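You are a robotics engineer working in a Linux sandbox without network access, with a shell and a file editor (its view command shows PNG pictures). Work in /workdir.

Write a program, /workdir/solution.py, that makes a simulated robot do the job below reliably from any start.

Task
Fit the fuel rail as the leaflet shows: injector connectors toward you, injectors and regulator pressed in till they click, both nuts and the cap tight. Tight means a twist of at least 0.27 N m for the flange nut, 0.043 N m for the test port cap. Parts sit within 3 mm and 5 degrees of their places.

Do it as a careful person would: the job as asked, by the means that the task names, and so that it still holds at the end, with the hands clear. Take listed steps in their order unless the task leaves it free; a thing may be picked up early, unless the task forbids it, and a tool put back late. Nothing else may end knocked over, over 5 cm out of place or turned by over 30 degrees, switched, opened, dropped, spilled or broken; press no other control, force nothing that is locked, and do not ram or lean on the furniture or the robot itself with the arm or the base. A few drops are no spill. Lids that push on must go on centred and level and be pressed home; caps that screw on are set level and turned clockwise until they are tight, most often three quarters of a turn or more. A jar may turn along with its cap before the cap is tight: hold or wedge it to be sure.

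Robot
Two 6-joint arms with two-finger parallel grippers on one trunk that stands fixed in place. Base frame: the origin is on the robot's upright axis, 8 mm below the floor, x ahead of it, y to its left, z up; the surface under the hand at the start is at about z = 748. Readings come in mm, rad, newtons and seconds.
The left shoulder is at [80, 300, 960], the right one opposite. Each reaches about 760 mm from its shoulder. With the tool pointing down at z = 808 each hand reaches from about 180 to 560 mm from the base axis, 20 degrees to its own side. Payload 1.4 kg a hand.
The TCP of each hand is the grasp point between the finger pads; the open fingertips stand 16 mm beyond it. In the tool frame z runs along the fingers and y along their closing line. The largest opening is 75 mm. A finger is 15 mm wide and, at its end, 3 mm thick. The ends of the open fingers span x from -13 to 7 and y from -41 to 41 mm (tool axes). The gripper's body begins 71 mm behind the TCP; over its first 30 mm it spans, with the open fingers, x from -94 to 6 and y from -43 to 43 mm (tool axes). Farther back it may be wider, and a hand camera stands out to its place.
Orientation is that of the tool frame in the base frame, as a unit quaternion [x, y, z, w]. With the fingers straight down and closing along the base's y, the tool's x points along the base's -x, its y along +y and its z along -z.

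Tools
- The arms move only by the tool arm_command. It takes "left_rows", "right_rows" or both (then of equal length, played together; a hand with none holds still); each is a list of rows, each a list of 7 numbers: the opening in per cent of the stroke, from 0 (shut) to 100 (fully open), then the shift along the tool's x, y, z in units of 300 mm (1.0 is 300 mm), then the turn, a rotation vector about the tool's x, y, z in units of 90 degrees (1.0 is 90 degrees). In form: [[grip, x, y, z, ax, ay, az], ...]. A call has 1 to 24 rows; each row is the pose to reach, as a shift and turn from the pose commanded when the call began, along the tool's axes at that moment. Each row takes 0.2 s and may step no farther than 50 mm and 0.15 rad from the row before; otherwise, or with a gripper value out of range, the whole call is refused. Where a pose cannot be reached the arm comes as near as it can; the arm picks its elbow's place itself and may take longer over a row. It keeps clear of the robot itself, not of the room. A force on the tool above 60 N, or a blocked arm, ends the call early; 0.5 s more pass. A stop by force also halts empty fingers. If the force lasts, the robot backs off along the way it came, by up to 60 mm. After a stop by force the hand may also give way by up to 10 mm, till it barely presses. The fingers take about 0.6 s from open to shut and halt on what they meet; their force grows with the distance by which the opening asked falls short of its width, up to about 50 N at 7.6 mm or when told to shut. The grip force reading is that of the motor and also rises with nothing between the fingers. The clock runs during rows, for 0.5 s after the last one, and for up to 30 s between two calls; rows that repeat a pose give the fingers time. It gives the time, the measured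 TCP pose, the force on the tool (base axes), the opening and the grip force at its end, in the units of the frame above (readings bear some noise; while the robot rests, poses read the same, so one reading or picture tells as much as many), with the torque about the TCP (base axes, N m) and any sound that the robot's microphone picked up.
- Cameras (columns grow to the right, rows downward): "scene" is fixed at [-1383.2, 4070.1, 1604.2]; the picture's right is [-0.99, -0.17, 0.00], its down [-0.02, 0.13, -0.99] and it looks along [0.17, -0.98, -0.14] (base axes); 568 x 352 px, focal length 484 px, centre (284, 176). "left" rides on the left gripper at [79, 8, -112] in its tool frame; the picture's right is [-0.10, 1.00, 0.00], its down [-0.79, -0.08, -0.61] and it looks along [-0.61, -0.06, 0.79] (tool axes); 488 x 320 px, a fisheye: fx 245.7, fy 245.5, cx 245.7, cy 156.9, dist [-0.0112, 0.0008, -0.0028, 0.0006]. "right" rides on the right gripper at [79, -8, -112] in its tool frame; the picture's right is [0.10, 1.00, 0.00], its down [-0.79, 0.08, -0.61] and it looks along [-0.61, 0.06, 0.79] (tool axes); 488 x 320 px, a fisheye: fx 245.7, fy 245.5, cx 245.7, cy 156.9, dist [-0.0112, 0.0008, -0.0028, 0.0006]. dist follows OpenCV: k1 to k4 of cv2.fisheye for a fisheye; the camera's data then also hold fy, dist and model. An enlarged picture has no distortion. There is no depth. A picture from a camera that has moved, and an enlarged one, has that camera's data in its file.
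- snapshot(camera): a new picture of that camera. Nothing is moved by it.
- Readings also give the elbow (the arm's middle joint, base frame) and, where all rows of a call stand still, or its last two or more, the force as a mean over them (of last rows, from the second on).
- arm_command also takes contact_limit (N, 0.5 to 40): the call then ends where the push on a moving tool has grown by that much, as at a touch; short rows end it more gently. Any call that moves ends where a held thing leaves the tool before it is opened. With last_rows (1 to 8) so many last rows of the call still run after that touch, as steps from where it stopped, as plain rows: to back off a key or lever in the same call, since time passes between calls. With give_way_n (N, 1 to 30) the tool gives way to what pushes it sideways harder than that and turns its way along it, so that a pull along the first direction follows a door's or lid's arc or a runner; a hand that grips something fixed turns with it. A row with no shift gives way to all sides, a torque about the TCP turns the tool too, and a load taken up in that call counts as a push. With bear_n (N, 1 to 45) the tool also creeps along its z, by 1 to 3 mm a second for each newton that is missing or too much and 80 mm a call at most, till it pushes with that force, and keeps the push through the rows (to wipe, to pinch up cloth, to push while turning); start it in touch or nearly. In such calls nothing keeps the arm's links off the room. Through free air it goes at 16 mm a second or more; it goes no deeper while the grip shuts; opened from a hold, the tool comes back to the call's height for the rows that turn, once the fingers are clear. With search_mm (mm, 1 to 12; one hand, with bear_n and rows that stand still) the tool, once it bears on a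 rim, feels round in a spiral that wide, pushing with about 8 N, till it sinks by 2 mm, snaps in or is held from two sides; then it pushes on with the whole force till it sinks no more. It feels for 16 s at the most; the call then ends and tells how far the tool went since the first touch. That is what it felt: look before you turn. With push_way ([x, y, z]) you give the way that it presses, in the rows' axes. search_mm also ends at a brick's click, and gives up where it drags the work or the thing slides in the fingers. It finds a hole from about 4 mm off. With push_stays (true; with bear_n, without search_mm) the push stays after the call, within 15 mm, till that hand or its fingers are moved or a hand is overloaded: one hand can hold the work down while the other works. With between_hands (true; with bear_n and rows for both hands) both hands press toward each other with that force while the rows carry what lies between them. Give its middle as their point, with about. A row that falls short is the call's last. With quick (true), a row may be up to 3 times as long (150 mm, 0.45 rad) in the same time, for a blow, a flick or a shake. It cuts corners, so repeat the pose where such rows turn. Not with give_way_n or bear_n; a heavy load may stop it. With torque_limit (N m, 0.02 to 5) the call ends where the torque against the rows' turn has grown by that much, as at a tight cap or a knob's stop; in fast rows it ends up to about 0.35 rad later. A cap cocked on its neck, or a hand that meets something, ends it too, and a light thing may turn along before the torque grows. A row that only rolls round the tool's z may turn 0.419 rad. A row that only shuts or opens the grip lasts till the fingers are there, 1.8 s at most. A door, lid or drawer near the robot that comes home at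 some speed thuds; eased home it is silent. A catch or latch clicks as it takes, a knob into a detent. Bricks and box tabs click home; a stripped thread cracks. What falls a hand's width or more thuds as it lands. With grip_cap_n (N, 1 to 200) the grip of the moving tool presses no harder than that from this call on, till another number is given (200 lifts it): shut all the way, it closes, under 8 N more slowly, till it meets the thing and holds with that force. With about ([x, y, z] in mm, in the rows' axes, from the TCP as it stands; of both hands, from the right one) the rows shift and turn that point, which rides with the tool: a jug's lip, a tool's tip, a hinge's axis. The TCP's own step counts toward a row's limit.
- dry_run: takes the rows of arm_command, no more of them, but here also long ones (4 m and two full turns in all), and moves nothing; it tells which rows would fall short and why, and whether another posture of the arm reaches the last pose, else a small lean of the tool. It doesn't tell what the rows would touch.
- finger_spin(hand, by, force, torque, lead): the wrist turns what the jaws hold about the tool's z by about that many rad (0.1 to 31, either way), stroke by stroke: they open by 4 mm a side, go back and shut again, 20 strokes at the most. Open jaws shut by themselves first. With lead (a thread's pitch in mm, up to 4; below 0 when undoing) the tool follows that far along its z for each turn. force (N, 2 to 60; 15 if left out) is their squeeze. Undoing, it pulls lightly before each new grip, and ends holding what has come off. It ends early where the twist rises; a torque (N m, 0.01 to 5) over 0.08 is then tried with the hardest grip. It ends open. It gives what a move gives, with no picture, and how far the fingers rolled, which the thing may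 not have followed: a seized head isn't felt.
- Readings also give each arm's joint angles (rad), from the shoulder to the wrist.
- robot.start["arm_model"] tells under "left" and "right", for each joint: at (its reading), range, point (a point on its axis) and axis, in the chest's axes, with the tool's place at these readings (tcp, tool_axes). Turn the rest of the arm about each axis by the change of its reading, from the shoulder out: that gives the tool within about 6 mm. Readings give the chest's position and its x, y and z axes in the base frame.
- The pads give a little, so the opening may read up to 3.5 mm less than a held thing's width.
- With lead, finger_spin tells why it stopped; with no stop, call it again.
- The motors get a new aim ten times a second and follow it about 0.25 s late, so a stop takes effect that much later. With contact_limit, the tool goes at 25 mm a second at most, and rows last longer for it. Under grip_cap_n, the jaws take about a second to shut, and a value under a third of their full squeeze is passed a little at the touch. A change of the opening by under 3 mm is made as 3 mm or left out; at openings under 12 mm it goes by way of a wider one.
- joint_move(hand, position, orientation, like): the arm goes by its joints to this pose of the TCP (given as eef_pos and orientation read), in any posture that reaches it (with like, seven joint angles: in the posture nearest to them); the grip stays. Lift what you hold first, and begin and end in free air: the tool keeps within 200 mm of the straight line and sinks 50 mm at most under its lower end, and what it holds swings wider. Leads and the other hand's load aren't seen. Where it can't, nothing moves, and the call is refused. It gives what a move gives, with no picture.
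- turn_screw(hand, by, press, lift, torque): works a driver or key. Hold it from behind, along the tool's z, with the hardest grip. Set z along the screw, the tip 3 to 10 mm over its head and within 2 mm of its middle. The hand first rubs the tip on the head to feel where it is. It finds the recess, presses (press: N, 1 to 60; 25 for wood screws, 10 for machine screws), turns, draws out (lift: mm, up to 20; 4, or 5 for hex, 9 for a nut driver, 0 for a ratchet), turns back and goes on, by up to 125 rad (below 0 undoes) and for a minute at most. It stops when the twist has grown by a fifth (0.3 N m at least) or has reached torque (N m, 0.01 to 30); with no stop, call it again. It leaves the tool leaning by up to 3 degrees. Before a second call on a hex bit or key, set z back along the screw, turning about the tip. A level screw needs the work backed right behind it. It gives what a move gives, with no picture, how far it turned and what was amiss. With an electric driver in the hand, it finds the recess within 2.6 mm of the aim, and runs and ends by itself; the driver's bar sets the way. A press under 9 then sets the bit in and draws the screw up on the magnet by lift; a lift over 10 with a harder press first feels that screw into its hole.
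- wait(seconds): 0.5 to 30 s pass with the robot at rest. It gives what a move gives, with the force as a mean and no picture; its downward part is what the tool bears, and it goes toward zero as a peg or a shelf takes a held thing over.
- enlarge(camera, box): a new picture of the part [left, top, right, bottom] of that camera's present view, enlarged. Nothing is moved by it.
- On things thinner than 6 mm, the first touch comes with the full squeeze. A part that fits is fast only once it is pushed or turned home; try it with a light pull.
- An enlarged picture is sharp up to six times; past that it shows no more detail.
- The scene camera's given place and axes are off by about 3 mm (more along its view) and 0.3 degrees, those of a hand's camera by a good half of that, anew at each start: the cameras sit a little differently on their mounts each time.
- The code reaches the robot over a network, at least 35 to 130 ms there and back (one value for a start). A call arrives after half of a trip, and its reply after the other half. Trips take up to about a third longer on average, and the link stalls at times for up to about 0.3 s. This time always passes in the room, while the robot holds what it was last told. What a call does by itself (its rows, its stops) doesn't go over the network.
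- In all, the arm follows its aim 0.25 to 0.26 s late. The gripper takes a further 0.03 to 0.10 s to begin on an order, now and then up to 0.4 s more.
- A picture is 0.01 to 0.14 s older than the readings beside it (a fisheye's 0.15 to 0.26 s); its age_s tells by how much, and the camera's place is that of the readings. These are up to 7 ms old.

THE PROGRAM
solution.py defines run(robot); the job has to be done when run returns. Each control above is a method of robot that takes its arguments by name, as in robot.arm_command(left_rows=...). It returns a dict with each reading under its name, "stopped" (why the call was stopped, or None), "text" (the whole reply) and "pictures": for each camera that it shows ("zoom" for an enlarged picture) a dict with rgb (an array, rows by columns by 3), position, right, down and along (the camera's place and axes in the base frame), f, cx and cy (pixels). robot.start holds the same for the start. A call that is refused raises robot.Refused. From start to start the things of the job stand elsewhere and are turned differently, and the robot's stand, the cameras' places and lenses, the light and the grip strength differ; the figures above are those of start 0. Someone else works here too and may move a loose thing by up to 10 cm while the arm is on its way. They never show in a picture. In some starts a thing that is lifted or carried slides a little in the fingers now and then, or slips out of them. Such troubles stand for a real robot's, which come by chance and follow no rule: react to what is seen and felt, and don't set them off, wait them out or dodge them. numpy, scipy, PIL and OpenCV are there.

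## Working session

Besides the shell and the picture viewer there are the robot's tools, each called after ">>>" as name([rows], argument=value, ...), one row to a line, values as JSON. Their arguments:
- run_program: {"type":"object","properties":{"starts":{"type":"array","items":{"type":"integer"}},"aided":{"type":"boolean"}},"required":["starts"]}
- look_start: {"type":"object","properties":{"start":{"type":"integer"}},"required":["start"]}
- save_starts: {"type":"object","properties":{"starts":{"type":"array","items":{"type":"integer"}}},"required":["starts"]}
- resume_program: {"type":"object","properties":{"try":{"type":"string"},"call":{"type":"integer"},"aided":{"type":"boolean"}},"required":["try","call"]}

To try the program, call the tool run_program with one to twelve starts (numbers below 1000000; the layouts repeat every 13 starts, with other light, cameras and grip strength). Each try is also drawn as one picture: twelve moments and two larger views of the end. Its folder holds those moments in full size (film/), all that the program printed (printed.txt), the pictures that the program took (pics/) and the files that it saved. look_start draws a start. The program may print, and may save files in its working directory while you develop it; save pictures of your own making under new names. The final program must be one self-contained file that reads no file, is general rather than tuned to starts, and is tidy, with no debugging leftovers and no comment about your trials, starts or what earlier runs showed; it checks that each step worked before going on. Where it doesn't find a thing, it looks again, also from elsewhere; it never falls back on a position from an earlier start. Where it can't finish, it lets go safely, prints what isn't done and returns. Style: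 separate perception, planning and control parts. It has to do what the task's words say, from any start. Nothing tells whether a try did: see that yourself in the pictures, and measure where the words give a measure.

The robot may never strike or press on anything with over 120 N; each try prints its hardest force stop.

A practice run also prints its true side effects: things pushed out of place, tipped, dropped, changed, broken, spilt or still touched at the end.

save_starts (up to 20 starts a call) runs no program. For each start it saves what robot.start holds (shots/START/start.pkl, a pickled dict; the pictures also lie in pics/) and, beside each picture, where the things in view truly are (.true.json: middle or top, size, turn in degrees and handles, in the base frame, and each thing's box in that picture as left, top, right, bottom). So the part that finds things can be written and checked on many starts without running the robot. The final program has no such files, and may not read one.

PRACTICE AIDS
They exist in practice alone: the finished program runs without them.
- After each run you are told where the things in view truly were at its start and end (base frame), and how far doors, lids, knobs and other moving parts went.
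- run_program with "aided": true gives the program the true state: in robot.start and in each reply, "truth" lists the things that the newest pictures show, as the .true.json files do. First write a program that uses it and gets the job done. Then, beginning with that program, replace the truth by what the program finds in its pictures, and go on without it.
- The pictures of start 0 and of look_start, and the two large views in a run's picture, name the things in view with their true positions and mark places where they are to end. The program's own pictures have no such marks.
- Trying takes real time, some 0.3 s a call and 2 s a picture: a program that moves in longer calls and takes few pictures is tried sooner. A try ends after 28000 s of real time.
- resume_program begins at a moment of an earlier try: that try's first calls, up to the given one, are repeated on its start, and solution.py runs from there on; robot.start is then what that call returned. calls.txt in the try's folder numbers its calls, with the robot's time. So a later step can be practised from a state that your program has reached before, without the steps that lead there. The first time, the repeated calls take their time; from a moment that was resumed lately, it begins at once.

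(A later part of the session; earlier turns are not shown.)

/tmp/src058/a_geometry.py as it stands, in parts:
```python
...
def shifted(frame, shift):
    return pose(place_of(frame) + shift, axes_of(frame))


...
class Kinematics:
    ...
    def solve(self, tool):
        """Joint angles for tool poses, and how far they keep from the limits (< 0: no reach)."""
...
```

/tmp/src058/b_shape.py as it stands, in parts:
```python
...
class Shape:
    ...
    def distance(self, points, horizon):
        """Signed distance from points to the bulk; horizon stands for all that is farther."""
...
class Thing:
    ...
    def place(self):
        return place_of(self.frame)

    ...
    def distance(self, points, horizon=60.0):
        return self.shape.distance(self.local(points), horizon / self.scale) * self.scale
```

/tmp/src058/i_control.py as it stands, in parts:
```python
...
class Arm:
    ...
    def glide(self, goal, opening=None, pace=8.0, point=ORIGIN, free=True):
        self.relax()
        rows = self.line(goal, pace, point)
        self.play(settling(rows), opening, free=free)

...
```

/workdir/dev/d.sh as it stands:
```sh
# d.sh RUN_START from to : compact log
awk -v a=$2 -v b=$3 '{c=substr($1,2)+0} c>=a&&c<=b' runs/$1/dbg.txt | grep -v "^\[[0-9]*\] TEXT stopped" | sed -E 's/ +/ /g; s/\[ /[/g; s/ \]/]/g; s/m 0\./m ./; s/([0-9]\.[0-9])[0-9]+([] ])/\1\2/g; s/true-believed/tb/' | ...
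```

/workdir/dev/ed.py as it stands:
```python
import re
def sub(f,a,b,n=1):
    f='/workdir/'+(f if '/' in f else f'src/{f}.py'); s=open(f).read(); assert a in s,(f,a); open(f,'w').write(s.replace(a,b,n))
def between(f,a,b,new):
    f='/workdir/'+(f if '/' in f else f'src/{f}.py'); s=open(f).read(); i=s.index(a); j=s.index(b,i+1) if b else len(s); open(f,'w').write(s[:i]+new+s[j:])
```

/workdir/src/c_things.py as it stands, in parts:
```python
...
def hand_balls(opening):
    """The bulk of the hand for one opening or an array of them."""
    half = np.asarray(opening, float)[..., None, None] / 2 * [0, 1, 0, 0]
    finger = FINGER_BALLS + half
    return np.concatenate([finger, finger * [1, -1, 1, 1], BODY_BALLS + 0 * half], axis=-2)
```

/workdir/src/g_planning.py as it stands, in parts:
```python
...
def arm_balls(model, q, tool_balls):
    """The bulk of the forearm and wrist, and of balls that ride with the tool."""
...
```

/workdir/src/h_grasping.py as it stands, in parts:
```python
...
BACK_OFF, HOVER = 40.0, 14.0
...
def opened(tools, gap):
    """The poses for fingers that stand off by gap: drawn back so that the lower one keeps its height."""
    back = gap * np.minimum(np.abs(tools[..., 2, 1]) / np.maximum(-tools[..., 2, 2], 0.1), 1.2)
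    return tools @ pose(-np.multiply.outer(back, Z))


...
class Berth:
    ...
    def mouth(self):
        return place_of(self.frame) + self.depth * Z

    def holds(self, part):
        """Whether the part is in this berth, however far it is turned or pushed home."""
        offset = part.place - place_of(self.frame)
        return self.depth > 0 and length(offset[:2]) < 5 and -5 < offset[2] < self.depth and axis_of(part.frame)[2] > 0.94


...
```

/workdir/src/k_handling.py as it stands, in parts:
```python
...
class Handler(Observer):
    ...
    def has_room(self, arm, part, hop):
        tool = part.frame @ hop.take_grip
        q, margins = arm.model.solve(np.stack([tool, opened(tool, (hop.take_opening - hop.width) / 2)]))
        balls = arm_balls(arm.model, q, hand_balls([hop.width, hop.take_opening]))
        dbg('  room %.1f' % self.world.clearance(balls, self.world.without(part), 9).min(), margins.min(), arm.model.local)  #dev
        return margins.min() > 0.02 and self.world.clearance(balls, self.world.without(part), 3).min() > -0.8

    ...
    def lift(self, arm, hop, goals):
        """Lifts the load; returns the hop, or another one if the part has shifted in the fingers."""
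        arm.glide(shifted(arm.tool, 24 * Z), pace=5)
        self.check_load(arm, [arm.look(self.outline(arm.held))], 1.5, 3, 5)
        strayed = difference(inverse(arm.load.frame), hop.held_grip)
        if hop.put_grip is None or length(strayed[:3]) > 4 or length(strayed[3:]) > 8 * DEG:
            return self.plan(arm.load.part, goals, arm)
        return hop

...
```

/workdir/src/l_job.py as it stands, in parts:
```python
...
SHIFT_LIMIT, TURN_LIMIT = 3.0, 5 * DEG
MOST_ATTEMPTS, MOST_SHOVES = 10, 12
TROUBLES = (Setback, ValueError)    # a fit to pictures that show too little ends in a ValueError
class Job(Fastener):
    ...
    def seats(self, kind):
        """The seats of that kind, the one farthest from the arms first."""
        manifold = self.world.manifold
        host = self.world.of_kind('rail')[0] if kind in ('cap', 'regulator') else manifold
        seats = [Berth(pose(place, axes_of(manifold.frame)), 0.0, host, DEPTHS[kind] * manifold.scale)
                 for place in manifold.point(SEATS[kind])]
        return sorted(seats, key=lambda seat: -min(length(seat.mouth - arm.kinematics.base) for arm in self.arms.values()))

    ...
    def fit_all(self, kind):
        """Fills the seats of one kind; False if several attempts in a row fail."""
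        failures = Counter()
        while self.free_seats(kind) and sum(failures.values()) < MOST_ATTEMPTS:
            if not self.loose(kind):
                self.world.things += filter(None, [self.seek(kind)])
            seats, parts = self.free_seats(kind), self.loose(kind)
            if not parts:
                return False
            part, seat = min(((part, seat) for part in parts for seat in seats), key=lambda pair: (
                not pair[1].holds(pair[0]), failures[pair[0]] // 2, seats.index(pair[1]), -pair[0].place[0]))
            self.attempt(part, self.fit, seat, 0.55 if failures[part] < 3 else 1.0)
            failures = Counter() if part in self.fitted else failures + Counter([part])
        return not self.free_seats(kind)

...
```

```bash
cd /workdir && bash dev/d.sh 060_start111 150 300 | grep -E "driver|at |sight|SETB|lowered|stand" | cut -c1-120 | head -70
```

```text
[150] SETBACK there is no way to bring the regulator to its place 
[152] plan driver 1.1 R(25/0>25/0)
[156] see driver m .65 n 309 [-2.0 0.1 3.7] [-0.9 -0.2 -0.5]
[158] see driver m .72 n 296 [0.0 -0.1 0.2] [-0.6 -1.3 0.3]
[159] at grip [0.0 -1. -0.0] [-4.7 1.7 -0.3]
[163] see stand m .75 n 266 [-1.0 -1.8 1.1] [-0.2 0.0 0.1]
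[166] see stand m .68 n 340 [-2.1 -2.1 3.2] [0.0 0.1 0.1]
[167] see stand m .72 n 263 [0.0 -0.0 0.0] [-0.1 0.0 0.0]
[168] see stand m .70 n 253 [-0.1 0.4 -0.3] [-0.0 0.0 0.0]
[168] see held driver m .60 n 525 [1.8 -1.2 -4.1] [0.7 1.5 0.5]
[168] sight [-2.1 0.9 3.1] None
[169] see held driver m .63 n 350 [-0.6 0.4 0.4] [-0.1 -0.2 -0.4]
[190] see held driver m .66 n 350 [0.2 1.1 -0.5] [-1.0 -0.7 -1.2]
[211] see held driver m .69 n 355 [2.0 -0.4 -1.3] [1.3 0.3 0.7]
[230] plan driver 1.0 R(25/0>23/0)
[232] see stand m .77 n 249 [-0.8 -0.6 -0.3] [-0.1 0.1 0.1]
[235] see stand m .70 n 369 [1.7 -2.5 5.2] [-1.3 0.0 0.4]
[236] at 6 [1.7 1.5 6.4] [0.2 -0.4 0.] [6.5 -1.9 7.4]
[237] see stand m .78 n 258 [-0.8 -0.5 -0.4] [-0.6 0.4 0.2]
[238] see stand m .70 n 297 [-1.2 1.3 0.0] [-0.9 0.2 0.3]
[238] see held driver m .63 n 604 [2.2 -2.0 -5.6] [-1.1 -2.3 2.3]
[238] sight [9.7 -2.0 1.5] None
[239] at 4 [3.0 -1.0 5.2] [-0.1 -0.7 0.2] [-9.1 3.1 -4.4]
[240] at -3.5 [1.3 -0.9 0.8] [-0.2 -0.5 -0.1] [2.1 -0.8 8.6]
[242] see stand m .76 n 299 [-0.1 -0.3 1.4] [-0.7 0.1 0.1]
[243] see stand m .70 n 295 [-0.6 0.9 0.4] [-0.9 0.2 0.3]
[243] see held driver m .62 n 641 [0.2 -0.2 -0.0] [0.1 0.1 -0.2]
[243] sight [2.0 -0.5 1.3] None
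[244] at 4 [1.8 -0.7 4.2] [-0.1 -0.4 -0.2] [-3.7 1.5 -2.3]
[245] at -3.5 [0.5 -0.1 -0.4] [0.0 -0.2 -0.2] [4.6 -2.7 8.4]
[247] see stand m .71 n 290 [-0.1 0.3 -0.3] [-0.1 0.0 0.0]
[248] see stand m .73 n 297 [-0.3 0.3 0.3] [-0.8 0.3 0.3]
[248] see held driver m .64 n 656 [-1.3 1.5 0.9] [-0.4 -0.5 -1.7]
[248] sight [1.8 -0.1 6.6] None
[249] at 4 [2.2 -0.3 4.8] [-0.0 -0.1 -0.2] [-9.1 3.5 -4.3]
[250] at -3.5 [1.4 -0.2 1.4] [-0.1 -0.3 -0.2] [5.8 -1.6 6.9]
[252] see stand m .74 n 286 [-0. 0.5 -0.1] [-0.1 0.0 0.0]
[253] see stand m .71 n 296 [-0.1 0.1 0.1] [-0.8 0.3 0.3]
[253] see held driver m .64 n 652 [0.0 0.0 -0.3] [-0.0 -0.1 -0.3]
[253] sight [2.5 -1.2 4.5] None
[254] at 4 [-1.4 0.9 2.4] [0.0 0.0 -0.1] [8.1 -4. -0.2]
[255] at -3.5 [-1.8 0.5 0.7] [-0.1 -0.0 -0.1] [5.3 -1.6 7.4]
[257] see stand m .70 n 287 [-0.6 -0.1 -0.1] [-0.1 0.0 0.0]
[258] see stand m .72 n 290 [-0.2 0.3 0.1] [-0.8 0.3 0.3]
[258] see held driver m .63 n 662 [-0.2 0.1 0.1] [-0.0 -0.1 -0.1]
[258] sight [-0.6 0.4 6.7] None
[259] at -3.5 [-2.5 0.2 0.3] [0.0 0.1 -0.1] [4.9 -0.6 9.9]
[261] see stand m .75 n 275 [0.4 -0.0 0.1] [-0.1 0.0 0.1]
[262] see stand m .71 n 291 [-0.0 -0.1 0.0] [-0.8 0.4 0.3]
[262] see held driver m .64 n 672 [-0.1 -0.0 -0.2] [-0.0 -0.2 -0.1]
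[262] sight [-3.5 0.1 4.7] None
[263] at 4 [1.8 1.1 4.5] [-0.0 -0.0 0.0] [-10.2 1.8 -4.]
[264] at -3.5 [0.3 1.5 0.2] [-0. 0.2 0.0] [4.3 -1.6 10.6]
[266] see stand m .73 n 288 [0.0 0.1 -0.1] [-0.1 0.0 0.0]
[267] see stand m .71 n 296 [-0.0 0.2 0.1] [-0.8 0.3 0.3]
[267] see held driver m .64 n 662 [-0.1 0.0 0.2] [0.0 0.0 -0.2]
[267] sight [1.0 1.1 5.5] None
[268] at 4 [-0.5 2.2 3.4] [0.1 0.3 -0.0] [9.6 -3.6 -0.4]
[269] at -3.5 [-1.6 2.0 1.8] [-0.0 0.0 -0.1] [6.3 -3.3 5.5]
[271] see stand m .74 n 282 [-0.0 -0.0 0.0] [-0.1 0.0 0.1]
[272] see stand m .71 n 290 [0.0 -0.1 0.0] [-0.8 0.3 0.3]
[272] see held driver m .64 n 670 [0.0 -0.0 -0.2] [-0.0 -0.0 -0.0]
[272] sight [-1.7 2.1 6.5] None
[273] at 4 [-3.2 1.9 4.1] [0.0 0.2 -0.1] [0. 1.3 -2.1]
[274] at -3.5 [-3.5 2.4 1.0] [0.0 0.0 0.2] [5.3 -1.5 7.3]
[276] see stand m .73 n 289 [-0. 0.4 -0.2] [-0.1 0.0 0.0]
[277] see stand m .71 n 291 [-0.0 0.0 -0.0] [-0.7 0.3 0.3]
[277] see held driver m .64 n 671 [-0.0 0.0 -0.0] [-0.0 -0.0 -0.1]
[277] sight [-3.1 1.4 5.9] None
[278] at 4 [-0.8 -0.5 4.8] [-0.1 -0.0 0.2] [-8.8 3.7 -3.7]
```

```bash
cd /workdir && bash dev/d.sh 060_start117 135 396 | grep -E "plan driver|at |sight|SETB|lowered" | cut -c1-120 | head -70
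```

```text
[135] SETBACK there is no way to bring the injector to its place 
[139] plan driver 1.4 R(35/0>35/0)
[146] at grip [-0.4 0.1 -0.6] [-0.9 0.7 -1.6]
[155] sight [-3.3 1.6 4.5] None
[319] plan driver 1.1 R(34/0>33/0)
[326] at 6 [2.3 1.9 5.3] [0.2 -0.5 0.0] [-5. 1.5 0.5]
[328] sight [4.3 -0.1 2.4] None
[329] at 4 [3.2 -0.9 3.4] [-0.1 -0.5 0.1] [-4.1 1.2 -1.1]
[330] at -3.5 [3.5 -2.2 1.7] [-0.4 -0.7 -0.0] [3.7 1. 10.2]
[333] sight [4.3 -2.9 8.8] None
[334] at 4 [-2.7 0.1 1.9] [0.0 0.3 -0.0] [-6.6 1.2 -3.6]
[335] at -3.5 [-3.4 -1.9 0.1] [-0.4 0.4 -0.] [3.6 0.3 11.1]
[338] sight [-2.9 -2.2 5.5] None
[339] at 4 [2.0 -1.9 4.1] [-0.3 0.0 0.0] [-7.5 2.4 -3.4]
[340] at -3.5 [0.5 -1.0 0.7] [-0.2 -0.1 0.0] [6.1 -0.2 4.6]
[343] sight [-0.2 -1.1 3.7] None
[344] at -3.5 [-0.3 -0.6 -0.2] [-0.3 0.0 0.1] [-3.7 0.6 3.3]
[347] sight [0.7 -1.6 7.8] None
[348] at 4 [-1.5 -0.5 2.9] [-0.0 0.1 0.0] [1. -0.4 0.7]
[349] at -3.5 [-2.4 -0.8 -0.4] [-0.1 0.0 -0.] [1.8 0.3 9.3]
[352] sight [-2.8 -0.6 5.9] None
[353] at 4 [2.0 -0.4 3.3] [0.0 0.1 0.0] [-8.9 2.2 -1.9]
[354] at -3.5 [1.8 -1.7 0.3] [-0.3 0.1 -0.0] [5.5 -1.1 6.5]
[357] sight [2.5 -2.5 7.1] None
[358] at 4 [1.2 3.2 3.2] [-0.0 0.0 0.1] [8. -2.5 -0.1]
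[359] at -3.5 [0.6 2.7 0.1] [-0.1 -0.0 0.1] [4.3 -0.7 6.8]
[362] sight [1.6 1.5 6.8] None
[363] at 4 [-2.8 1.9 2.8] [0.1 0.0 0.0] [2.3 0.3 -1.9]
[364] at -3.5 [-2.8 0.9 -0.3] [0.0 0.2 -0.1] [1.5 0.8 7.4]
[367] sight [-1.0 1.3 7.1] None
[368] at 4 [-2.9 -0.0 2.2] [0.2 0.1 -0.0] [3.1 -0.2 1.]
[369] at -3.5 [1.5 -6.5 -0.1] [-1. -0.6 -0.2] [5.4 -0.8 7.]
[372] sight [1.8 -7.5 5.7] None
[373] at 4 [0.6 -1.9 3.9] [0.0 -0.0 0.1] [-7.3 2. -3.1]
[374] at -3.5 [0.5 -4.4 -0.9] [-0.4 -0.1 -0.1] [4.5 0.9 9.9]
[375] SETBACK the driver does not go in 
[376] plan driver 1.3 R(34/0>33/0)
[384] at 6 [0.2 1.2 5.0] [0.2 0.0 0.0] [-2.1 1.1 0.2]
[386] sight [1.3 1.8 6.5] None
[387] at 4 [0.7 -0.1 4.0] [0.2 -0.1 -0.0] [1.8 -0.3 -0.8]
[388] at -3.5 [0.6 0.6 -4.4] [0.0 -0.0 -0.0] [5.2 -2.6 0.1]
[389] at -7.0 [0.6 0.3 -7.7] [0. -0.0 0.0] [-2.2 0.8 -1.7]
[390] lowered [0.5 -0.5 -0.0] [-7.6 3. 2.1]
```

```bash
cd /workdir && cat src/h_grasping.py | sed -n 1,414p
```

```text
# Points of the pad, in the tool frame, that may be laid on a part's axis.
FRONT_CORNER, PAD_TIP, BACK_CORNER = (3.3, 0, 12.5), (1, 0, 12.5), (-2.8, 0, 12.3)
PAD_MIDDLE, PAD_DEEP = (0, 0, 10), (-2, 0, 5)
BACK_OFF, HOVER = 40.0, 14.0
STICK_TILT = 25 * DEG    # of the hand to the driver, for reaching over the manifold
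SIDE_GAPS = (9.0, 6.0, 3.5)
ROUND = ('seal', 'spacer', 'nut', 'cap', 'regulator')
THREADED, LONG = ('nut', 'cap'), ('rail', 'driver')


def pinches(kind):
    """Rows of place, axes (y along the closing line), width, pad points, greatest tilt and cost."""
    level, edge = np.eye(3), (FRONT_CORNER, PAD_TIP, BACK_CORNER)
    return {
        'seal': [(9.0 * Z, level, 23.8, None, 50, 0)],
        'nut': [(7.8 * Z, level, 14.0, None, 50, 0)],
        'cap': [(12 * Z, level, 14.4, None, 90, 0)],
        'spacer': [(18 * Z, level, 19.0, None, 90, 0)],
        'regulator': [(35.8 * Z, level, 34.2, None, 100, 0), (27.5 * Z, level, 39.6, (PAD_MIDDLE, PAD_DEEP), 150, 0.3),
                      (5.5 * Z, level, 12.8, edge, 180, 0.8)],
        'injector': [(z * Z, level, 22.4, (FRONT_CORNER, PAD_MIDDLE, BACK_CORNER), 165, cost)
                     for z, cost in ((25, 0.15), (31, 0.05), (40, 0), (51, 0.1))]
        + [((-8.65, 0, 47.8), rot(2, np.pi / 2), 39.7, (PAD_MIDDLE, PAD_DEEP), 100, 0.1),
           (72 * Z, level, 15.6, (PAD_TIP,), 90, 2.5), (11 * Z, level, 12.8, edge, 180, 0.6),
           ((-21, 0, 47.8), rot(0, np.pi / 2), 13.8, edge, 180, 0.5), ((-21, 0, 47.8), level, 17.0, edge, 180, 0.3)],
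        'rail': [((0, y, 24.5), rot(2, np.pi / 2), 21.5, (PAD_MIDDLE if 30 < abs(y) < 60 else PAD_DEEP,), 70, abs(y) / 70)
                 for y in (-62, -45, -28, -15, 0, 15, 28, 45, 62)]
        + [((0, y, 24.5), rot(1, lean * DEG) @ rot(2, np.pi / 2), 24.3, (PAD_MIDDLE,), 70, 0.95)
           for y in (-20, 0, 20) for lean in (-45, 45)],
        'driver': [(115 * Z, rot(2, flat * np.pi / 3), 26.8, (PAD_MIDDLE,), 50, 0) for flat in range(3)],
    }[kind]


def tilted_grip(place, axes, pad, tilt, turns):
    """Tool poses that lay a pad point on a place, tilted about the closing line and turned about z."""
    pad = (1 + 3.3 * np.clip(np.sin(tilt), -1, 0.7), 0, 12.5) if pad is None else pad
    return pose(place, axes @ rot(2, turns) @ rot(1, np.pi - tilt)) @ pose(-np.array(pad))


class Grips:
    """The ways to hold a part: poses of the tool in its frame, [way, turn about a round part's axis]."""

    TURNS = np.arange(0, 360, 15) * DEG

    def __init__(self, tools, widths, costs):
        self.tools, self.widths, self.costs = np.array(tools), np.array(widths), np.array(costs)

    @staticmethod
    @lru_cache(maxsize=None)
    def of(kind, scale):
        part, rows = make(kind, np.eye(4), scale), []
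        for place, axes, width, pads, most, cost in pinches(kind):
            turns = Grips.TURNS if length(place[:2]) == 0 and kind not in LONG else np.array([0, np.pi])
            fingers = hand_balls(width * scale + np.array([3, 12, 21])).reshape(-1, 4)
            for tilt in np.arange(-most, most + 1, 15 if most > 100 else 10 if most > 50 else 5) * DEG:
                for pad in pads or [None]:
                    tools = tilted_grip(scale * np.array(place), axes, pad, tilt, turns)
                    balls = placed(tools, fingers)
                    gaps = (part.distance(balls[..., :3].reshape(-1, 3)).reshape(len(tools), -1) - fingers[:, 3]).min(axis=1)
                    fault = cost + 0.15 * (pad in (FRONT_CORNER, BACK_CORNER)) + (kind == 'driver') * abs(tilt - STICK_TILT)
                    ways = [tools][:int(gaps.min() > 1.3)] if kind in ROUND else tools[gaps > 1.3, None]
                    rows += [(way, width * scale, fault) for way in ways]
        return Grips(*zip(*rows))

    def with_held(self, tool, width, firm):
        """These ways and, as the last one, that in which the part is being held."""
        way = pose(axes=rot(2, Grips.TURNS[:self.tools.shape[1]])) @ tool
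        return Grips([*self.tools, way], [*self.widths, width], [*self.costs, 0 if firm else 1])


def padded_hand(opening):
    """The bulk of the hand, with more to spare the farther from the fingertips."""
    balls = hand_balls(opening)
    balls[..., 3] += 0.045 * (16 - balls[..., 2])
    return balls


def reach_cost(margin):
    return np.where(margin < JOINT_MARGIN, np.inf, 4 * np.maximum(0.2 - margin, 0))


def opened(tools, gap):
    """The poses for fingers that stand off by gap: drawn back so that the lower one keeps its height."""
    back = gap * np.minimum(np.abs(tools[..., 2, 1]) / np.maximum(-tools[..., 2, 2], 0.1), 1.2)
    return tools @ pose(-np.multiply.outer(back, Z))


def rate_stances(world, model, tools, widths, things, lift):
    """The cost of each tool pose, with its way in along the fingers and its way up, and its best opening."""
    def room_at(stops, rows, opening):
        room = np.full(len(rows), 6.0)
        for stop in stops:
            free = room > 0
            balls = arm_balls(model, model.solve(stop[rows[free]])[0], padded_hand(opening[free]))
            room[free] = np.minimum(room[free], world.clearance(balls, things, 6))
        return room

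    backed, lifted = tools @ pose(-BACK_OFF * Z), shifted(tools, lift * Z)
    base = reach_cost(model.solve(np.stack([tools, backed, lifted]))[1].min(axis=0)) + world.wariness(tools)
    rows = np.flatnonzero(np.isfinite(base) & (place_of(backed)[:, 0] > 200))
    shut = room_at([tools, shifted(tools, lift / 2 * Z), lifted], rows, widths[rows])
    rows, shut = rows[shut > 0.3], shut[shut > 0.3]
    costs, openings = np.full(len(tools), np.inf), np.zeros(len(tools))
    for gap, squeeze in zip(SIDE_GAPS, (0, 0.15, 0.5)):
        stops = [opened(tools, gap), tools @ pose(-BACK_OFF / 2 * Z), backed]
        room = np.minimum(shut, room_at(stops, rows, widths[rows] + 2 * gap))
        cost = base[rows] + squeeze + np.where(room > 0.3, 0.3 * np.maximum(3 - room, 0), np.inf)
        better = cost < costs[rows]
        costs[rows[better]], openings[rows[better]] = cost[better], widths[rows[better]] + 2 * gap
        again = room < np.minimum(shut, 3)
        rows, shut = rows[again], shut[again]
    return costs, openings


def evolve(merit, low, high, rounds=6):
    """The best row of parameters between the bounds that a random search finds, with its merit."""
    random, span = np.random.default_rng(0), np.subtract(high, low)
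    rows = random.uniform(low, high, (12000, len(span)))
    for size in 0.06 * 0.7 ** np.arange(rounds):
        best = rows[np.argsort(-merit(rows))[:20]]
        rows = np.clip(np.vstack([best, random.normal(np.repeat(best, 25, axis=0), size * span)]), low, high)
    merits = merit(rows)
    return rows[merits.argmax()], merits.max()


class Snatch:
    """The best use of one pinch on a part in a narrow place; the fingers may come in askew and turn the part."""

    def __init__(self, world, model, part, pinch):
        self.world, self.model, self.part = world, model, part
        self.place, self.axes, width, _, most, self.cost = pinch
        self.width = width * part.scale
        row, self.merit = evolve(self._merits, (-3, -np.pi, -most * DEG, -2.8, 10, -0.6, 3),
                                 (3, np.pi, most * DEG, 3.3, 15, 0.6, 12))
        (self.take_grip,), (self.held_grip,) = self._grips(row[None])
        self.opening = self.width + 2 * row[-1]

    def _grips(self, rows):
        along, turn, tilt, pad_x, pad_z, skew, _ = rows.T
        turn = turn if length(self.place[:2]) == 0 else np.pi * (turn > 0)
        frames = pose(self.part.scale * (self.place + np.outer(along, Z)), self.axes @ rot(2, turn))
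        hands = pose(axes=rot(1, np.pi - tilt)) @ pose(-np.outer(pad_x, X) - np.outer(pad_z, Z))
        return frames @ pose(axes=rot(0, skew)) @ hands, frames @ hands

    def _own_gap(self, tools, openings):
        balls = placed(tools, hand_balls(openings)[..., :-len(BODY_BALLS), :])
        return (self.part.distance(balls[..., :3].reshape(-1, 3), 20).reshape(balls.shape[:2]) - balls[..., 3]).min(axis=1)

    def _merits(self, rows):
        takes, holds = (self.part.frame @ grips for grips in self._grips(rows))
        stops = np.stack([opened(takes, rows[:, -1]), takes @ pose(-BACK_OFF / 2 * Z), takes, shifted(takes, 24 * Z),
                          takes @ pose(-BACK_OFF * Z)])
        q, margins = self.model.solve(stops)
        merits = margins.min(axis=0) - 1000
        fair = np.flatnonzero((margins.min(axis=0) > 0.8 * JOINT_MARGIN) & (axis_of(takes)[:, 2] < 0))[:900]
        if len(fair):
            *_, pad_z, skew, gap = rows[fair].T
            openings = self.width + 2 * np.outer((1, 1, 0, 0), gap)
            balls = arm_balls(self.model, q[:4, fair], padded_hand(openings))
            room = self.world.clearance(balls, self.world.without(self.part), 3).min(axis=0)
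            astride = self._own_gap(stops[0, fair], openings[0])
            lack = np.minimum([room, astride - 2, self._own_gap(holds[fair], self.width + 3) - 1], 0).sum(axis=0)
            merits[fair] = (0.6 * room + 0.3 * np.minimum(astride, 4) - 4 * skew ** 2 - 0.2 * np.maximum(pad_z - 12.5, 0)
                            - self.cost + 8 * lack - self.world.wariness(takes[fair]))
        return merits


def press_stance(world, model, start, spot, opening, things):
    """The cost, the tool pose and the point of the tool for pressing down on a spot with the fingertips."""
    tilts = np.arange(-30, 61, 10) * DEG
    tips = np.repeat([(1 + 5 * np.sign(tilt), 0, 16) for tilt in tilts], 24, axis=0)
    tools = np.concatenate([tilted_grip(spot, np.eye(3), tip, tilt, np.arange(24) * np.pi / 12)
                            for tilt, tip in zip(tilts, tips[::24])])
    q, margins = model.solve(np.stack([tools, shifted(tools, 10 * Z), tools @ pose(-BACK_OFF * Z)]))
    room = world.clearance(arm_balls(model, q, padded_hand(opening)), things, 8).min(axis=0)
    costs = (reach_cost(margins.min(axis=0)) + np.where(room > 1, 0.1 * (8 - room), np.inf)
             + 0.5 * model.kinematics.sag(q[0]) + travel_length(start, q[0]) / 2000 + world.wariness(tools))
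    return costs.min(), tools[costs.argmin()], tips[costs.argmin()]


class Crank:
    """A hand's swing about an upright thread: the tool's first pose from the part's foot, and the clockwise span."""

    ANGLES = np.arange(48) * 7.5 * DEG

    def __init__(self, world, model, part, seat, held=None):
        """Begins with the held grip, if one is given; else with the grip that allows the widest swing."""
        self.width = pinches(part.kind)[0][2] * part.scale
        self.opening = self.width + 13
        grips = Grips.of(part.kind, round(part.scale, 3)).tools[:, :1] if held is None else held[None, None]
        tools = pose(axes=rot(2, -self.ANGLES)) @ grips
        stops = [shifted(tools, part.place), shifted(tools, part.place) @ pose(-BACK_OFF / 2 * Z)]
        stops += [shifted(tools, place_of(seat.frame))] * (held is None)
        q, margins = model.solve(np.stack(stops))
        room = world.clearance(arm_balls(model, q, padded_hand(self.opening)), world.without(part), 4).min(axis=0)
        ease = np.minimum((margins.min(axis=0) - JOINT_MARGIN) / 0.15, room / 4)
        ease = np.minimum.accumulate([np.roll(ease, -steps, axis=1) for steps in range(17)], axis=0)
        spans = self.ANGLES[(ease[1:] > 0).sum(axis=0)]
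        merits = spans + 0.3 * np.clip(ease[[0, 8]], 0, 1).mean(axis=0) - 0.5 * axis_of(tools)[..., 2]
        best = np.unravel_index(merits.argmax() if held is None else 0, merits.shape)
        self.grip, self.span, self.merit = tools[best], spans[best], merits[best]

    def tools(self, foot, angles=0.0, lead=0.0):
        """The tool's poses at these angles, going down by lead for each turn."""
        return pose(foot - np.multiply.outer(angles * lead / (2 * np.pi), Z), rot(2, -angles)) @ self.grip


def lying_injector(side):
    """The pose of an injector that lies on one side with its middle over the origin."""
    return pose((-40, 0, 11.2), rot(1, np.pi / 2) @ rot(2, side * 95.5 * DEG))


def flat_spots(world, part, radius):
    """Free, level places between and on the things."""
    others, spots = world.without(part), level_grid((260, -600), (620, 600), 12, 0)
    spots = world.ground(spots[world.over_table(spots, 25)])
    rims = world.ground((spots[:, None] + ring_points(radius, [0], 8)).reshape(-1, 3)).reshape(len(spots), 8, 3)
    spots = spots[(np.abs(rims[..., 2] - spots[:, 2:]).max(axis=1) < 1.5) & (world.manifold.distance(spots) > 3)]
    room = np.min([thing.distance(spots + 30 * Z, 100) for thing in others if 'block' not in thing.kind], axis=0)
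    for block in world.of_kind('seal block', 'parts block'):
        bumps = [thing.place for thing in load_of(block)]
        holes = block.point(INJECTOR_HOLES if block.kind == 'seal block' else [REGULATOR_HOLE])
        room = np.minimum(room, length(spots[:, None] - np.vstack([bumps, holes] if radius < 30 else bumps)).min(axis=1) + 8)
    spots, room = spots[room > radius + 18], room[room > radius + 18]
    return spots[summits(spots, np.minimum(room, radius + 50) / 150 + 3 - length(spots[:, :2] - (360, 0)) / 300, 85, 12)]


class Berth:
    """A pose at which a part may be set down, at a fee; it goes by depth into or onto its host."""

    def __init__(self, frame, fee=0.0, host=None, depth=0.0):
        self.frame, self.fee, self.host, self.depth = frame, fee, host, depth

    @property
    def mouth(self):
        return place_of(self.frame) + self.depth * Z

    def holds(self, part):
        """Whether the part is in this berth, however far it is turned or pushed home."""
        offset = part.place - place_of(self.frame)
        return self.depth > 0 and length(offset[:2]) < 5 and -5 < offset[2] < self.depth and axis_of(part.frame)[2] > 0.94


def stations(world, part, seat):
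    """Berths at which a part may be put down to be taken up anew."""
    scale, yaws = world.scale, pose(axes=rot(2, np.arange(12) * np.pi / 6))

    def lying(rests, fee):
        return [Berth(pose(spot) @ yaw @ pose(scale * place_of(rest), axes_of(rest)), fee)
                for spot in flat_spots(world, part, 34) for rest in rests for yaw in yaws]

    def empty(place):
        return all(length((thing.place - place)[:2]) > 25 for thing in world.of_kind(part.kind) if thing is not part)

    if part.kind == 'injector':
        holes = [(block, block.point(hole - NOZZLE * Z), 0.9) for block in world.of_kind('seal block')
                 for hole in INJECTOR_HOLES]
        holes += [(world.manifold, place, 0.4 if length(place - place_of(seat.frame)) > 5 else -0.4)
                  for place in world.manifold.point(SEATS['injector'])]
        return lying([lying_injector(side) for side in (-1, 1)], 0.1) + [
            Berth(pose(place) @ yaw, fee, host, seat.depth) for host, place, fee in holes if empty(place) for yaw in yaws]
    if part.kind == 'regulator':
        return lying([pose((-27.5, 0, 19.8), rot(1, np.pi / 2))], 1.0) + [
            Berth(pose(block.point(REGULATOR_HOLE - SPIGOT * Z)), 0.3, block, seat.depth)
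            for block in world.of_kind('parts block')]
    if part.kind == 'rail':
        turns = pose(axes=rot(2, np.array([0, 160, 170, 180, 190, 200]) * DEG))
        frames = (shifted(part.frame, level_grid((-105, -60), (75, 60), 15, 0))[:, None] @ turns).reshape(-1, 4, 4)
        cups, bulk = (placed(frames, scale * points) for points in (np.outer(BOSS_Y, Y), part.shape.balls[:, :3]))
        room = np.min([thing.distance(bulk.reshape(-1, 3)) for thing in world.without(part)], axis=0).reshape(len(frames), -1)
        merits = (np.minimum(room.min(axis=1), 45) - 17) * world.over_table(cups).all(axis=1)
        return [Berth(frame, 0.5) for frame in frames[summits(cups.reshape(len(frames), -1), merits, 70, 30)]]
    return [Berth(pose(spot) @ yaw, 0.1) for spot in flat_spots(world, part, 15) for yaw in yaws[:1 + (part.kind == 'nut')]]


class Hop:
    """One arm takes a part up in one grip and sets it down at a berth."""

    def __init__(self, side, width, firm, take, put, berth, held_grip=None):
        self.side, self.width, self.firm, self.berth = side, width, firm, berth
        (self.take_grip, self.take_opening), (self.put_grip, self.put_opening) = take, put
        self.held_grip = self.take_grip if held_grip is None else held_grip


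class Relay:
    """Finds the cheapest chain of hops that brings a part to one of some berths, the goals.

    Costs are first guessed from reach alone, and worked out only for the places of the best chain.
    """

    def __init__(self, world, models, part, goals, held=None):
        """held: the side, the tool's pose in the part's frame, the width and firmness, if the part is in a hand."""
        self.world, self.models, self.part, self.goals = world, models, part, goals
        self.grips = Grips.of(part.kind, round(part.scale, 3))
        if held:
            self.grips = self.grips.with_held(*held[1:])
        self.berths, self.rated = [], {}
        self.costs = {side: np.zeros((0, len(self.grips.costs))) for side in models}
        self._add([Berth(part.frame, depth=10), *goals])
        for side in models if held else ():
            self.costs[side][0], self.rated[side, 0] = np.inf, np.zeros((2, len(self.grips.costs)), int)
            self.costs[side][0, -1] = 0 if side == held[0] else np.inf

    def _guess(self, side, frame):
        tools = frame @ self.grips.tools
        costs = np.full(tools.shape[:2], np.inf)
        fair = (axis_of(tools)[..., 2] < 0.1) & (length(place_of(tools) - self.models[side].kinematics.base) < 790)
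        fair[fair] = (placed(tools[fair], BODY_BALLS) @ [0, 0, 1, -1]).min(axis=-1) > self.world.table + 5
        tilt = angle_between(axis_of(tools[fair]), -Z)
        costs[fair] = (reach_cost(self.models[side].solve(tools[fair])[1]) + 0.3 * tilt ** 2
                       + 0.6 * np.abs(axis_of(tools[fair], 1)[:, 2]))
        return costs

    def _add(self, berths):
        self.berths += berths
        for side, costs in self.costs.items():
            self.costs[side] = np.vstack([costs] + [self._guess(side, berth.frame).min(axis=1) for berth in berths])

    def _rate(self, side, place):
        frame, model = self.berths[place].frame, self.models[side]
        costs = self._guess(side, frame)
        openings = np.zeros(costs.shape)
        ways, turns = np.nonzero(np.isfinite(costs))
        tools = frame @ self.grips.tools[ways, turns]
        exact, openings[ways, turns] = rate_stances(self.world, model, tools, self.grips.widths[ways],
                                                    self.world.without(self.part), self.berths[place].depth + HOVER)
        q, margins = model.solve(tools)
        pressed = place == 1 and self.part.kind in ('injector', 'regulator')
        costs[ways, turns] += exact - reach_cost(margins) + 0.2 * pressed * model.kinematics.sag(q)
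        if self.part.kind == 'nut' and place == 0:
            costs[:, np.arange(len(Grips.TURNS)) % 4 > 0] = np.inf
        if self.part.kind in THREADED and place == 1:
            stroke = np.cumprod([np.roll(costs, turns, axis=1) < 1.5 for turns in range(1, 9)], axis=0)
            costs += np.tensordot([0.6, 0.4, 0.3, 0.2, 0.05, 0.05, 0.05, 0.05], 1 - stroke, 1)
        best = costs.argmin(axis=1)
        self.costs[side][place] = costs.min(axis=1)
        self.rated[side, place] = best, openings[np.arange(len(best)), best]

    def _chain(self):
        """The cheapest chain by the present costs, as rows of side, way, place and next place."""
        fees = np.array([berth.fee for berth in self.berths])
        to_go = np.full(len(fees), np.inf)
        to_go[1:1 + len(self.goals)] = 0
        steps = {}
        for _ in range(5):
            for side, costs in self.costs.items():
                onward = costs + (to_go + fees)[:, None]
                onward[0] = np.inf
                goals = onward.argmin(axis=0)
                total = 1 + costs + onward.min(axis=0) + self.grips.costs
                ways, least = total.argmin(axis=1), total.min(axis=1)
                for place in np.flatnonzero(least < to_go):
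                    to_go[place], steps[place] = least[place], (side, ways[place], place, goals[ways[place]])
        chain = [steps[0]] if 0 in steps else []
        while chain and chain[-1][3] in steps:
            chain.append(steps[chain[-1][3]])
        return to_go[0], chain

    def _search(self):
        while True:
            cost, chain = self._chain()
            unrated = [(side, place) for side, _, *places in chain for place in places if (side, place) not in self.rated]
            if not unrated:
                return cost, chain
            self._rate(*min(unrated, key=lambda pair: pair[1]))

    def _stance(self, side, way, place):
        turns, openings = self.rated[side, place]
        return self.grips.tools[way, turns[way]], openings[way]

    def taking_cost(self):
        for side in self.models:
            self._rate(side, 0)
        return min((costs[0] + self.grips.costs).min() for costs in self.costs.values())

    def plan(self, good_enough=2.2):
        """The cost and the hops; none if there is no chain."""
        cost, chain = self._search()
        if cost > good_enough and len(self.goals) == 1 and self.part.kind != 'driver':
            self._add(stations(self.world, self.part, self.berths[1]))
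            cost, chain = self._search()
        return cost, [Hop(side, self.grips.widths[way], self.grips.costs[way] < 1, self._stance(side, way, place),
                          self._stance(side, way, goal), self.berths[goal])
                      for side, way, place, goal in chain]


def plan_hops(world, models, part, goals, held=None):
    """The cost and the hops of the best chain.

    Where no common grip will do, it begins with a snatch, or is only a snatch that has no grip for setting down.
    """
    cost, hops = Relay(world, models, part, goals, held).plan()
    if held or part.kind in LONG or hops and hops[0].firm:
        return cost, hops
    snatches = [(side, Snatch(world, model, part, pinch)) for side, model in models.items() for pinch in pinches(part.kind)
                if length(part.middle - model.kinematics.base) < 800]
    least = 0 if hops else -2.5
    for side, snatch in sorted(snatches, key=lambda option: -option[1].merit)[:4]:
        dbg('  snatch', side, '%.1f w%.0f' % (snatch.merit, snatch.width / part.scale), length(difference(snatch.take_grip, snatch.held_grip)[3:]) // DEG)  #dev
        if snatch.merit > least:
            take, firm = (snatch.take_grip, snatch.opening), snatch.cost < 1
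            onward_cost, onward = Relay(world, models, part, goals, (side, snatch.held_grip, snatch.width, firm)).plan()
            if onward:
                onward[0].take_grip, onward[0].take_opening = take
                return onward_cost, onward
            hops = hops or [Hop(side, snatch.width, firm, take, (None, None), Berth(part.frame), snatch.held_grip)]
    return cost, hops


def pointing(azimuth, tilt, roll):
    """The axes of a tool that is tilted from straight down toward an azimuth."""
    return rot(2, azimuth) @ rot(1, np.pi - tilt) @ rot(2, roll)
```

```bash
cd /workdir && cat > /tmp/e.py <<'EOF'
exec(open('/workdir/dev/ed.py').read())
sub('l_job','''        """Fills the seats of one kind; False if several attempts in a row fail."""
        failures = Counter()
''','''        """Fills the seats of one kind, first with parts that are in or at them; False if many attempts in a row fail."""
        def rank(part, seat):
            aloof = part.distance(seat.mouth[None], 30)[0] > 25
            return not seat.holds(part), aloof, failures[part] // 2, seats.index(seat), -part.place[0]

        failures = Counter()
''')
sub('l_job','''key=lambda pair: (
                not pair[1].holds(pair[0]), failures[pair[0]] // 2, seats.index(pair[1]), -pair[0].place[0]))
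''','''key=lambda pair: rank(*pair))
''')
sub('l_job','MOST_ATTEMPTS, MOST_SHOVES = 10, 12','MOST_ATTEMPTS, MOST_SHOVES = 14, 12')
sub('k_handling','''        q, margins = arm.model.solve(np.stack([tool, opened(tool, (hop.take_opening - hop.width) / 2)]))
        balls = arm_balls(arm.model, q, hand_balls([hop.width, hop.take_opening]))
''','''        stops = np.stack([tool, opened(tool, (hop.take_opening - hop.width) / 2), shifted(tool, LIFT * Z)])
        q, margins = arm.model.solve(stops)
        balls = arm_balls(arm.model, q[:2], hand_balls([hop.width, hop.take_opening]))
''')
sub('k_handling','arm.glide(shifted(arm.tool, 24 * Z), pace=5)','arm.glide(shifted(arm.tool, LIFT * Z), pace=5)')
sub('h_grasping','shifted(takes, 24 * Z)','shifted(takes, LIFT * Z)')
sub('h_grasping','BACK_OFF, HOVER = 40.0, 14.0','BACK_OFF, HOVER, LIFT = 40.0, 14.0, 24.0')
EOF
python3 /tmp/e.py; grep -n "def distance" -A12 src/b_shape.py; bash dev/d.sh 060_start116 325 440 | grep -vE "see manifold" | cut -c1-130 | head -90
```

```text
158:    def distance(self, points, horizon):
159-        """Signed distance from points to the bulk; horizon stands for all that is farther."""
160-        nearest = np.full(len(points), float(horizon))
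161-        rows = np.flatnonzero((np.abs(points - self.middle) < self.size / 2 + horizon).all(axis=1))
162-        if not len(rows):
163-            return nearest
164-        points, gaps = points[rows], nearest[rows]
165-        near = ((self.bounds[0] < points.max(axis=0) + horizon)
166-                & (self.bounds[1] > points.min(axis=0) - horizon)).all(axis=1)
167-        for box in self.boxes[near[:len(self.boxes)]]:
168-            x, y, z = (np.abs((points - box[:3]) @ box[6:].reshape(3, 3)) - box[3:6]).T
169-            outside = np.sqrt(np.maximum(x, 0) ** 2 + np.maximum(y, 0) ** 2 + np.maximum(z, 0) ** 2)
170-            gaps = np.minimum(gaps, outside + np.minimum(np.maximum(np.maximum(x, y), z), 0))
--
216:    def distance(self, points, horizon=60.0):
217-        return self.shape.distance(self.local(points), horizon / self.scale) * self.scale
[329] see injector m .75 n 403 [-0.0 -0.0 0.7] [-0.0 1.2 4.2]
[329] RESULT 0.7 mm 4.4 deg None
[332] see injector m .69 n 427 [0.2 -0.1 0.2] [0.2 0.5 2.6]
[332] RESULT 0.3 mm 2.7 deg None
[332] plan injector 4.8 Lw22@0,28(29/3>59/0)up519,112 Lw22@-1,37(45/0>45/0)boss Rw22@0,48(29/0>29/0)
[334] wider 0.2 0.26
[334] see injector m .20 n 462 [-0.7 -0.8 0.2] [0.0 0.5 0.0]
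[334] SETBACK the injector is not where it was 
[336] wider 0.1 0.73
[336] see injector m .73 n 345 [44.4 31.4 -1.3] [0.1 1.1 -2.2]
[337] see seal block m .72 n 279 [0.9 0.1 -0.8] [-0.0 -0.0 0.0]
[337] plan injector 4.2 Lw14@-21,47(33/1>90/90)boss Lw22@1,37(45/0>45/0)
[339] see injector m .77 n 452 [5.0 2.3 -4.3] [1.0 -0.3 0.1]
[339] room 4.4 0.4 [0. 0. 3.7]
[341] see injector m .77 n 356 [0.5 -0.2 -0.5] [0.0 -0.3 -0.1]
[342] at grip [0.6 0.6 -0.] [-1.2 0.1 1.3]
[343] gripped 12.9 13.4 [-1.7 -0.5 -0.7] [3.6 0.1 1.4]
[345] see held injector m .79 n 289 [-0.1 0.4 0.4] [-0.5 0.5 1.1]
[351] at 6 [0.1 0.0 6.] [0.1 0.1 0.1] [-3.4 4.3 3.5]
[353] see held injector m .79 n 611 [0.0 -0.0 -0.0] [-0.0 -0.0 -0.3]
[353] sight [0.5 0.0 6.4] None
[354] at -3.5 [0.4 -0.2 -3.5] [-0.1 -0.1 -0.0] [-3.3 4.1 2.7]
[355] at -7.0 [0.6 -0.6 -6.7] [-0.2 -0.1 -0.0] [-1.4 1.1 1.8]
[356] lowered [1.6 -0.2 1.7] [-5.6 3.6 4.7]
[360] see injector m .80 n 332 [0.0 0.0 2.4] [0.3 0.9 -1.1]
[360] plan injector 1.7 Lw22@1,37(45/0>45/0)
[363] see injector m .77 n 424 [1.8 -1.1 -0.0] [0.2 0.6 -1.3]
[364] room 9.0 0.4 [-1.5 1.4 0.9]
[366] see injector m .75 n 443 [-0.4 0.1 0.1] [-0.2 0.0 -0.2]
[367] at grip [0.5 0.7 0.1] [-6.2 4.5 1.4]
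[368] gripped 21.1 21.8 [-0.7 0.2 -0.6] [-3.3 2.0 0.1]
[373] see held injector m .77 n 421 [0.4 -0.7 0.0] [-0.0 -0.4 0.2]
[373] sight [0.0 -0.0 -16.6] None
[374] twisted 20 [-0.1 0.6 2.3 0.2 0.1 -0.0]
[376] see held injector m .80 n 339 [-0.2 0. 0.0] [0.0 -0.3 -0.1]
[376] sight [-0.0 -0.3 -16.5] None
[377] lowered [0.7 0.1 1.5] [-7.2 7.2 3.3]
[378] press 14 [-0.0 1.2 -3. 0.6 0.1 -0.1] [-7.3 5.5 19.1] 21.1
[379] TEXT None ['left hand out of reach, approached as far as the arm can: row 1 (row 1: the arm would meet the other arm; short 
[379] SETBACK the left arm was stopped: out of reach 
[380] plan injector 1.6 Lw22@1,37(44/1>44/0)
[386] at 6 [-7.8 0.5 2.7] [0.4 2.0 -0.9] [2.7 -2.5 -0.3]
[388] wider 0.6 0.71
[388] see held injector m .79 n 452 [0.0 -0.0 -0.0] [0.0 0.2 0.1]
[388] sight [-7.5 0.6 3.5] None
[389] at 4 [-3.0 -0.0 -0.0] [-0.0 1. -0.2] [6.3 -5.9 -0.7]
[390] at -3.5 [-1.6 0.6 -3.6] [0.0 0.5 -0.1] [3.6 -3.3 0.2]
[391] at -7.0 [-1.3 0.5 -7.4] [0.0 0.4 -0.0] [-0.9 1.6 1.]
[392] lowered [1.2 1.9 0.9] [2.6 -3.1 6.]
[393] press 14 [1.2 1.8 -3.3 0.5 -0.6 -0.1] [-2.5 0.1 19.5] 21.1
[394] press 20 [-0.1 1.7 -4.9 0.9 -0.3 -0.3] [-7.7 3.7 25.6] 21.1
[395] TEXT None ['heard: snap']
[395] press 27 [-2.7 2.5 -11.2 1.2 0.5 -0.7] [-8.9 5.4 29.3] 21.1
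[400] see injector m .76 n 354 [-0.0 0.0 1.] [-0.0 0.3 -0.9]
[400] RESULT 1.0 mm 1.0 deg None
[400] plan injector 3.9 Lw14@-21,47(10/0>90/90)boss Rw40@-8,39(29/0>29/0)
[403] see injector m .82 n 412 [1.2 0.3 -3.1] [0.2 -0.4 -0.0]
[403] room 5.4 1.0 [-1.2 -0.3 3.1]
[405] see injector m .82 n 465 [-0.5 0.8 -0.8] [-0.0 -0.2 0.2]
[407] at grip [-0.1 -0.3 -0.7] [-2. -0.7 0.4]
[408] gripped 12.9 13.4 [0.0 0.0 -0.0] [1.0 0.3 0.2]
[410] see held injector m .84 n 414 [-0.3 0. 0.4] [-0.1 -0.0 0.3]
[417] at 6 [-1.4 0.5 3.3] [0.2 0.6 0.1] [-3.7 4.7 3.2]
[419] wider 0.6 0.67
[419] wider 0.2 0.80
[419] see held injector m .80 n 657 [12.6 0.1 -0.2] [2.1 -0.3 43.9]
[419] sight [24.8 10.0 3.5] None
[422] at 4 [-11.8 -9.2 2.1] [-0.1 0.2 -2.2] [-19.9 5.8 2.5]
[423] at -3.5 [-9.7 -8.5 3.1] [-0.9 -1.3 -1.9] [-30.4 11. 9.4]
[425] wider 0.3 0.65
[426] wider 0.6 0.67
[426] wider 0.6 0.62
[426] see held injector m .60 n 744 [2.9 -1.7 -0.1] [1.3 -3.0 5.1]
[426] SETBACK the injector is no longer between the fingers 
[427] plan injector 3.6 Lw14@-28,47(32/0>90/88)boss Rw40@-8,39(29/0>29/0)
[435] at 6 [0.1 1.1 4.] [0.1 0.2 0.1] [-2.7 3.7 3.1]
[437] wider 0.3 0.78
[437] see held injector m .78 n 674 [1.2 0.6 -0.2] [2.0 -2.2 20.0]
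[437] sight [7.9 14.0 4.1] None
[439] at 4 [0.8 0.5 3.1] [-0.0 0.1 0.2] [2. -2.9 -3.5]
[440] at -3.5 [0.5 -0.1 -3.5] [0.0 0.0 0.0] [-3.2 3.5 3.5]
```

```bash
cd /workdir && grep -h "TEXT" runs/06*/dbg.txt runs/059*/dbg.txt runs/058*/dbg.txt| sed -E 's/^\[[0-9]+\] //; s/[0-9]+/N/g' | cut -c1-220 | sort | uniq -c | sort -rn | head -20; grep -h "^\[379\] TEXT" runs/060_start116/dbg.txt | cut -c1-600; grep -n "def arm_as_thing" -A12 src/*.py;  grep -n "def arm_balls" -A16 src/*.py
```

```text
    102 TEXT None ['heard: snap']
     37 TEXT stopped in row N (left hand): the held thing left the tool; the commanded pose is now the measured one ['stopped in row N (left hand): the held thing left the tool; the commanded pose is now the measured one']
     31 TEXT stopped in row N (right hand): the held thing left the tool; the commanded pose is now the measured one ['stopped in row N (right hand): the held thing left the tool; the commanded pose is now the measured one']
      3 TEXT None ['left hand out of reach, approached as far as the arm can: row N (row N: the arm would meet the other arm; short by N.N mm and N.N rad)']
      1 TEXT None ['right hand out of reach, approached as far as the arm can: row N (row N: the arm would meet the other arm; short by N.N mm and N.N rad)']
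      1 TEXT None ['heard: thud, thud, thud']
      1 TEXT None ["right hand out of reach, approached as far as the arm can: row N (row N: the arm would meet the robot's body; short by N.N mm and N.N rad)"]
      1 TEXT None ["left hand out of reach, approached as far as the arm can: row N (row N: the arm would meet the robot's body; short by N.N mm and N.N rad)"]
[379] TEXT None ['left hand out of reach, approached as far as the arm can: row 1 (row 1: the arm would meet the other arm; short by 4.0 mm and 0.017 rad)']
src/g_planning.py:110:def arm_as_thing(model, q, tool_balls, margin):
src/g_planning.py-111-    """One arm as an obstacle to the other."""
src/g_planning.py-112-    shoulder, elbow = model.kinematics.chain(q)[1][1:3]
src/g_planning.py-113-    shape = Shape()
src/g_planning.py-114-    for *centre, radius in np.vstack([np.linspace([*shoulder, 55], [*elbow, 55], 4), arm_balls(model, q, tool_balls)]):
src/g_planning.py-115-        shape.rod(centre, Z, radius + margin, -radius - margin, radius + margin)
src/g_planning.py-116-        shape.lathe(centre, Z, [(0, -radius, ''), (radius, -radius / 2, ''), (radius, radius / 2, ''), (0, radius, '')])
src/g_planning.py-117-    return Thing('arm', shape, np.eye(4))
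src/g_planning.py-118-
src/g_planning.py-119-
src/g_planning.py-120-def travel_length(a, b):
src/g_planning.py-121-    return length((b - a) * JOINT_REACH)
src/g_planning.py-122-
src/g_planning.py:100:def arm_balls(model, q, tool_balls):
src/g_planning.py-101-    """The bulk of the forearm and wrist, and of balls that ride with the tool."""
src/g_planning.py-102-    _, joints, axes = model.kinematics.chain(q + model.offsets)
src/g_planning.py-103-    elbow, knuckle, centre = (joints[..., k, None, :] + model.shift for k in (2, 3, 4))
src/g_planning.py-104-    motor = centre + 60 * axes[..., 4, None, :]
src/g_planning.py-105-    links = np.concatenate([elbow + np.linspace(0.4, 1, 4)[:, None] * (knuckle - elbow), centre, motor], axis=-2)
src/g_planning.py-106-    links = np.concatenate([links, np.full(links.shape[:-1] + (1,), 48.0)], axis=-1)
src/g_planning.py-107-    return np.concatenate([links, placed(model.tool(q), tool_balls)], axis=-2)
src/g_planning.py-108-
src/g_planning.py-109-
src/g_planning.py-110-def arm_as_thing(model, q, tool_balls, margin):
src/g_planning.py-111-    """One arm as an obstacle to the other."""
src/g_planning.py-112-    shoulder, elbow = model.kinematics.chain(q)[1][1:3]
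src/g_planning.py-113-    shape = Shape()
src/g_planning.py-114-    for *centre, radius in np.vstack([np.linspace([*shoulder, 55], [*elbow, 55], 4), arm_balls(model, q, tool_balls)]):
src/g_planning.py-115-        shape.rod(centre, Z, radius + margin, -radius - margin, radius + margin)
src/g_planning.py-116-        shape.lathe(centre, Z, [(0, -radius, ''), (radius, -radius / 2, ''), (radius, radius / 2, ''), (0, radius, '')])
```

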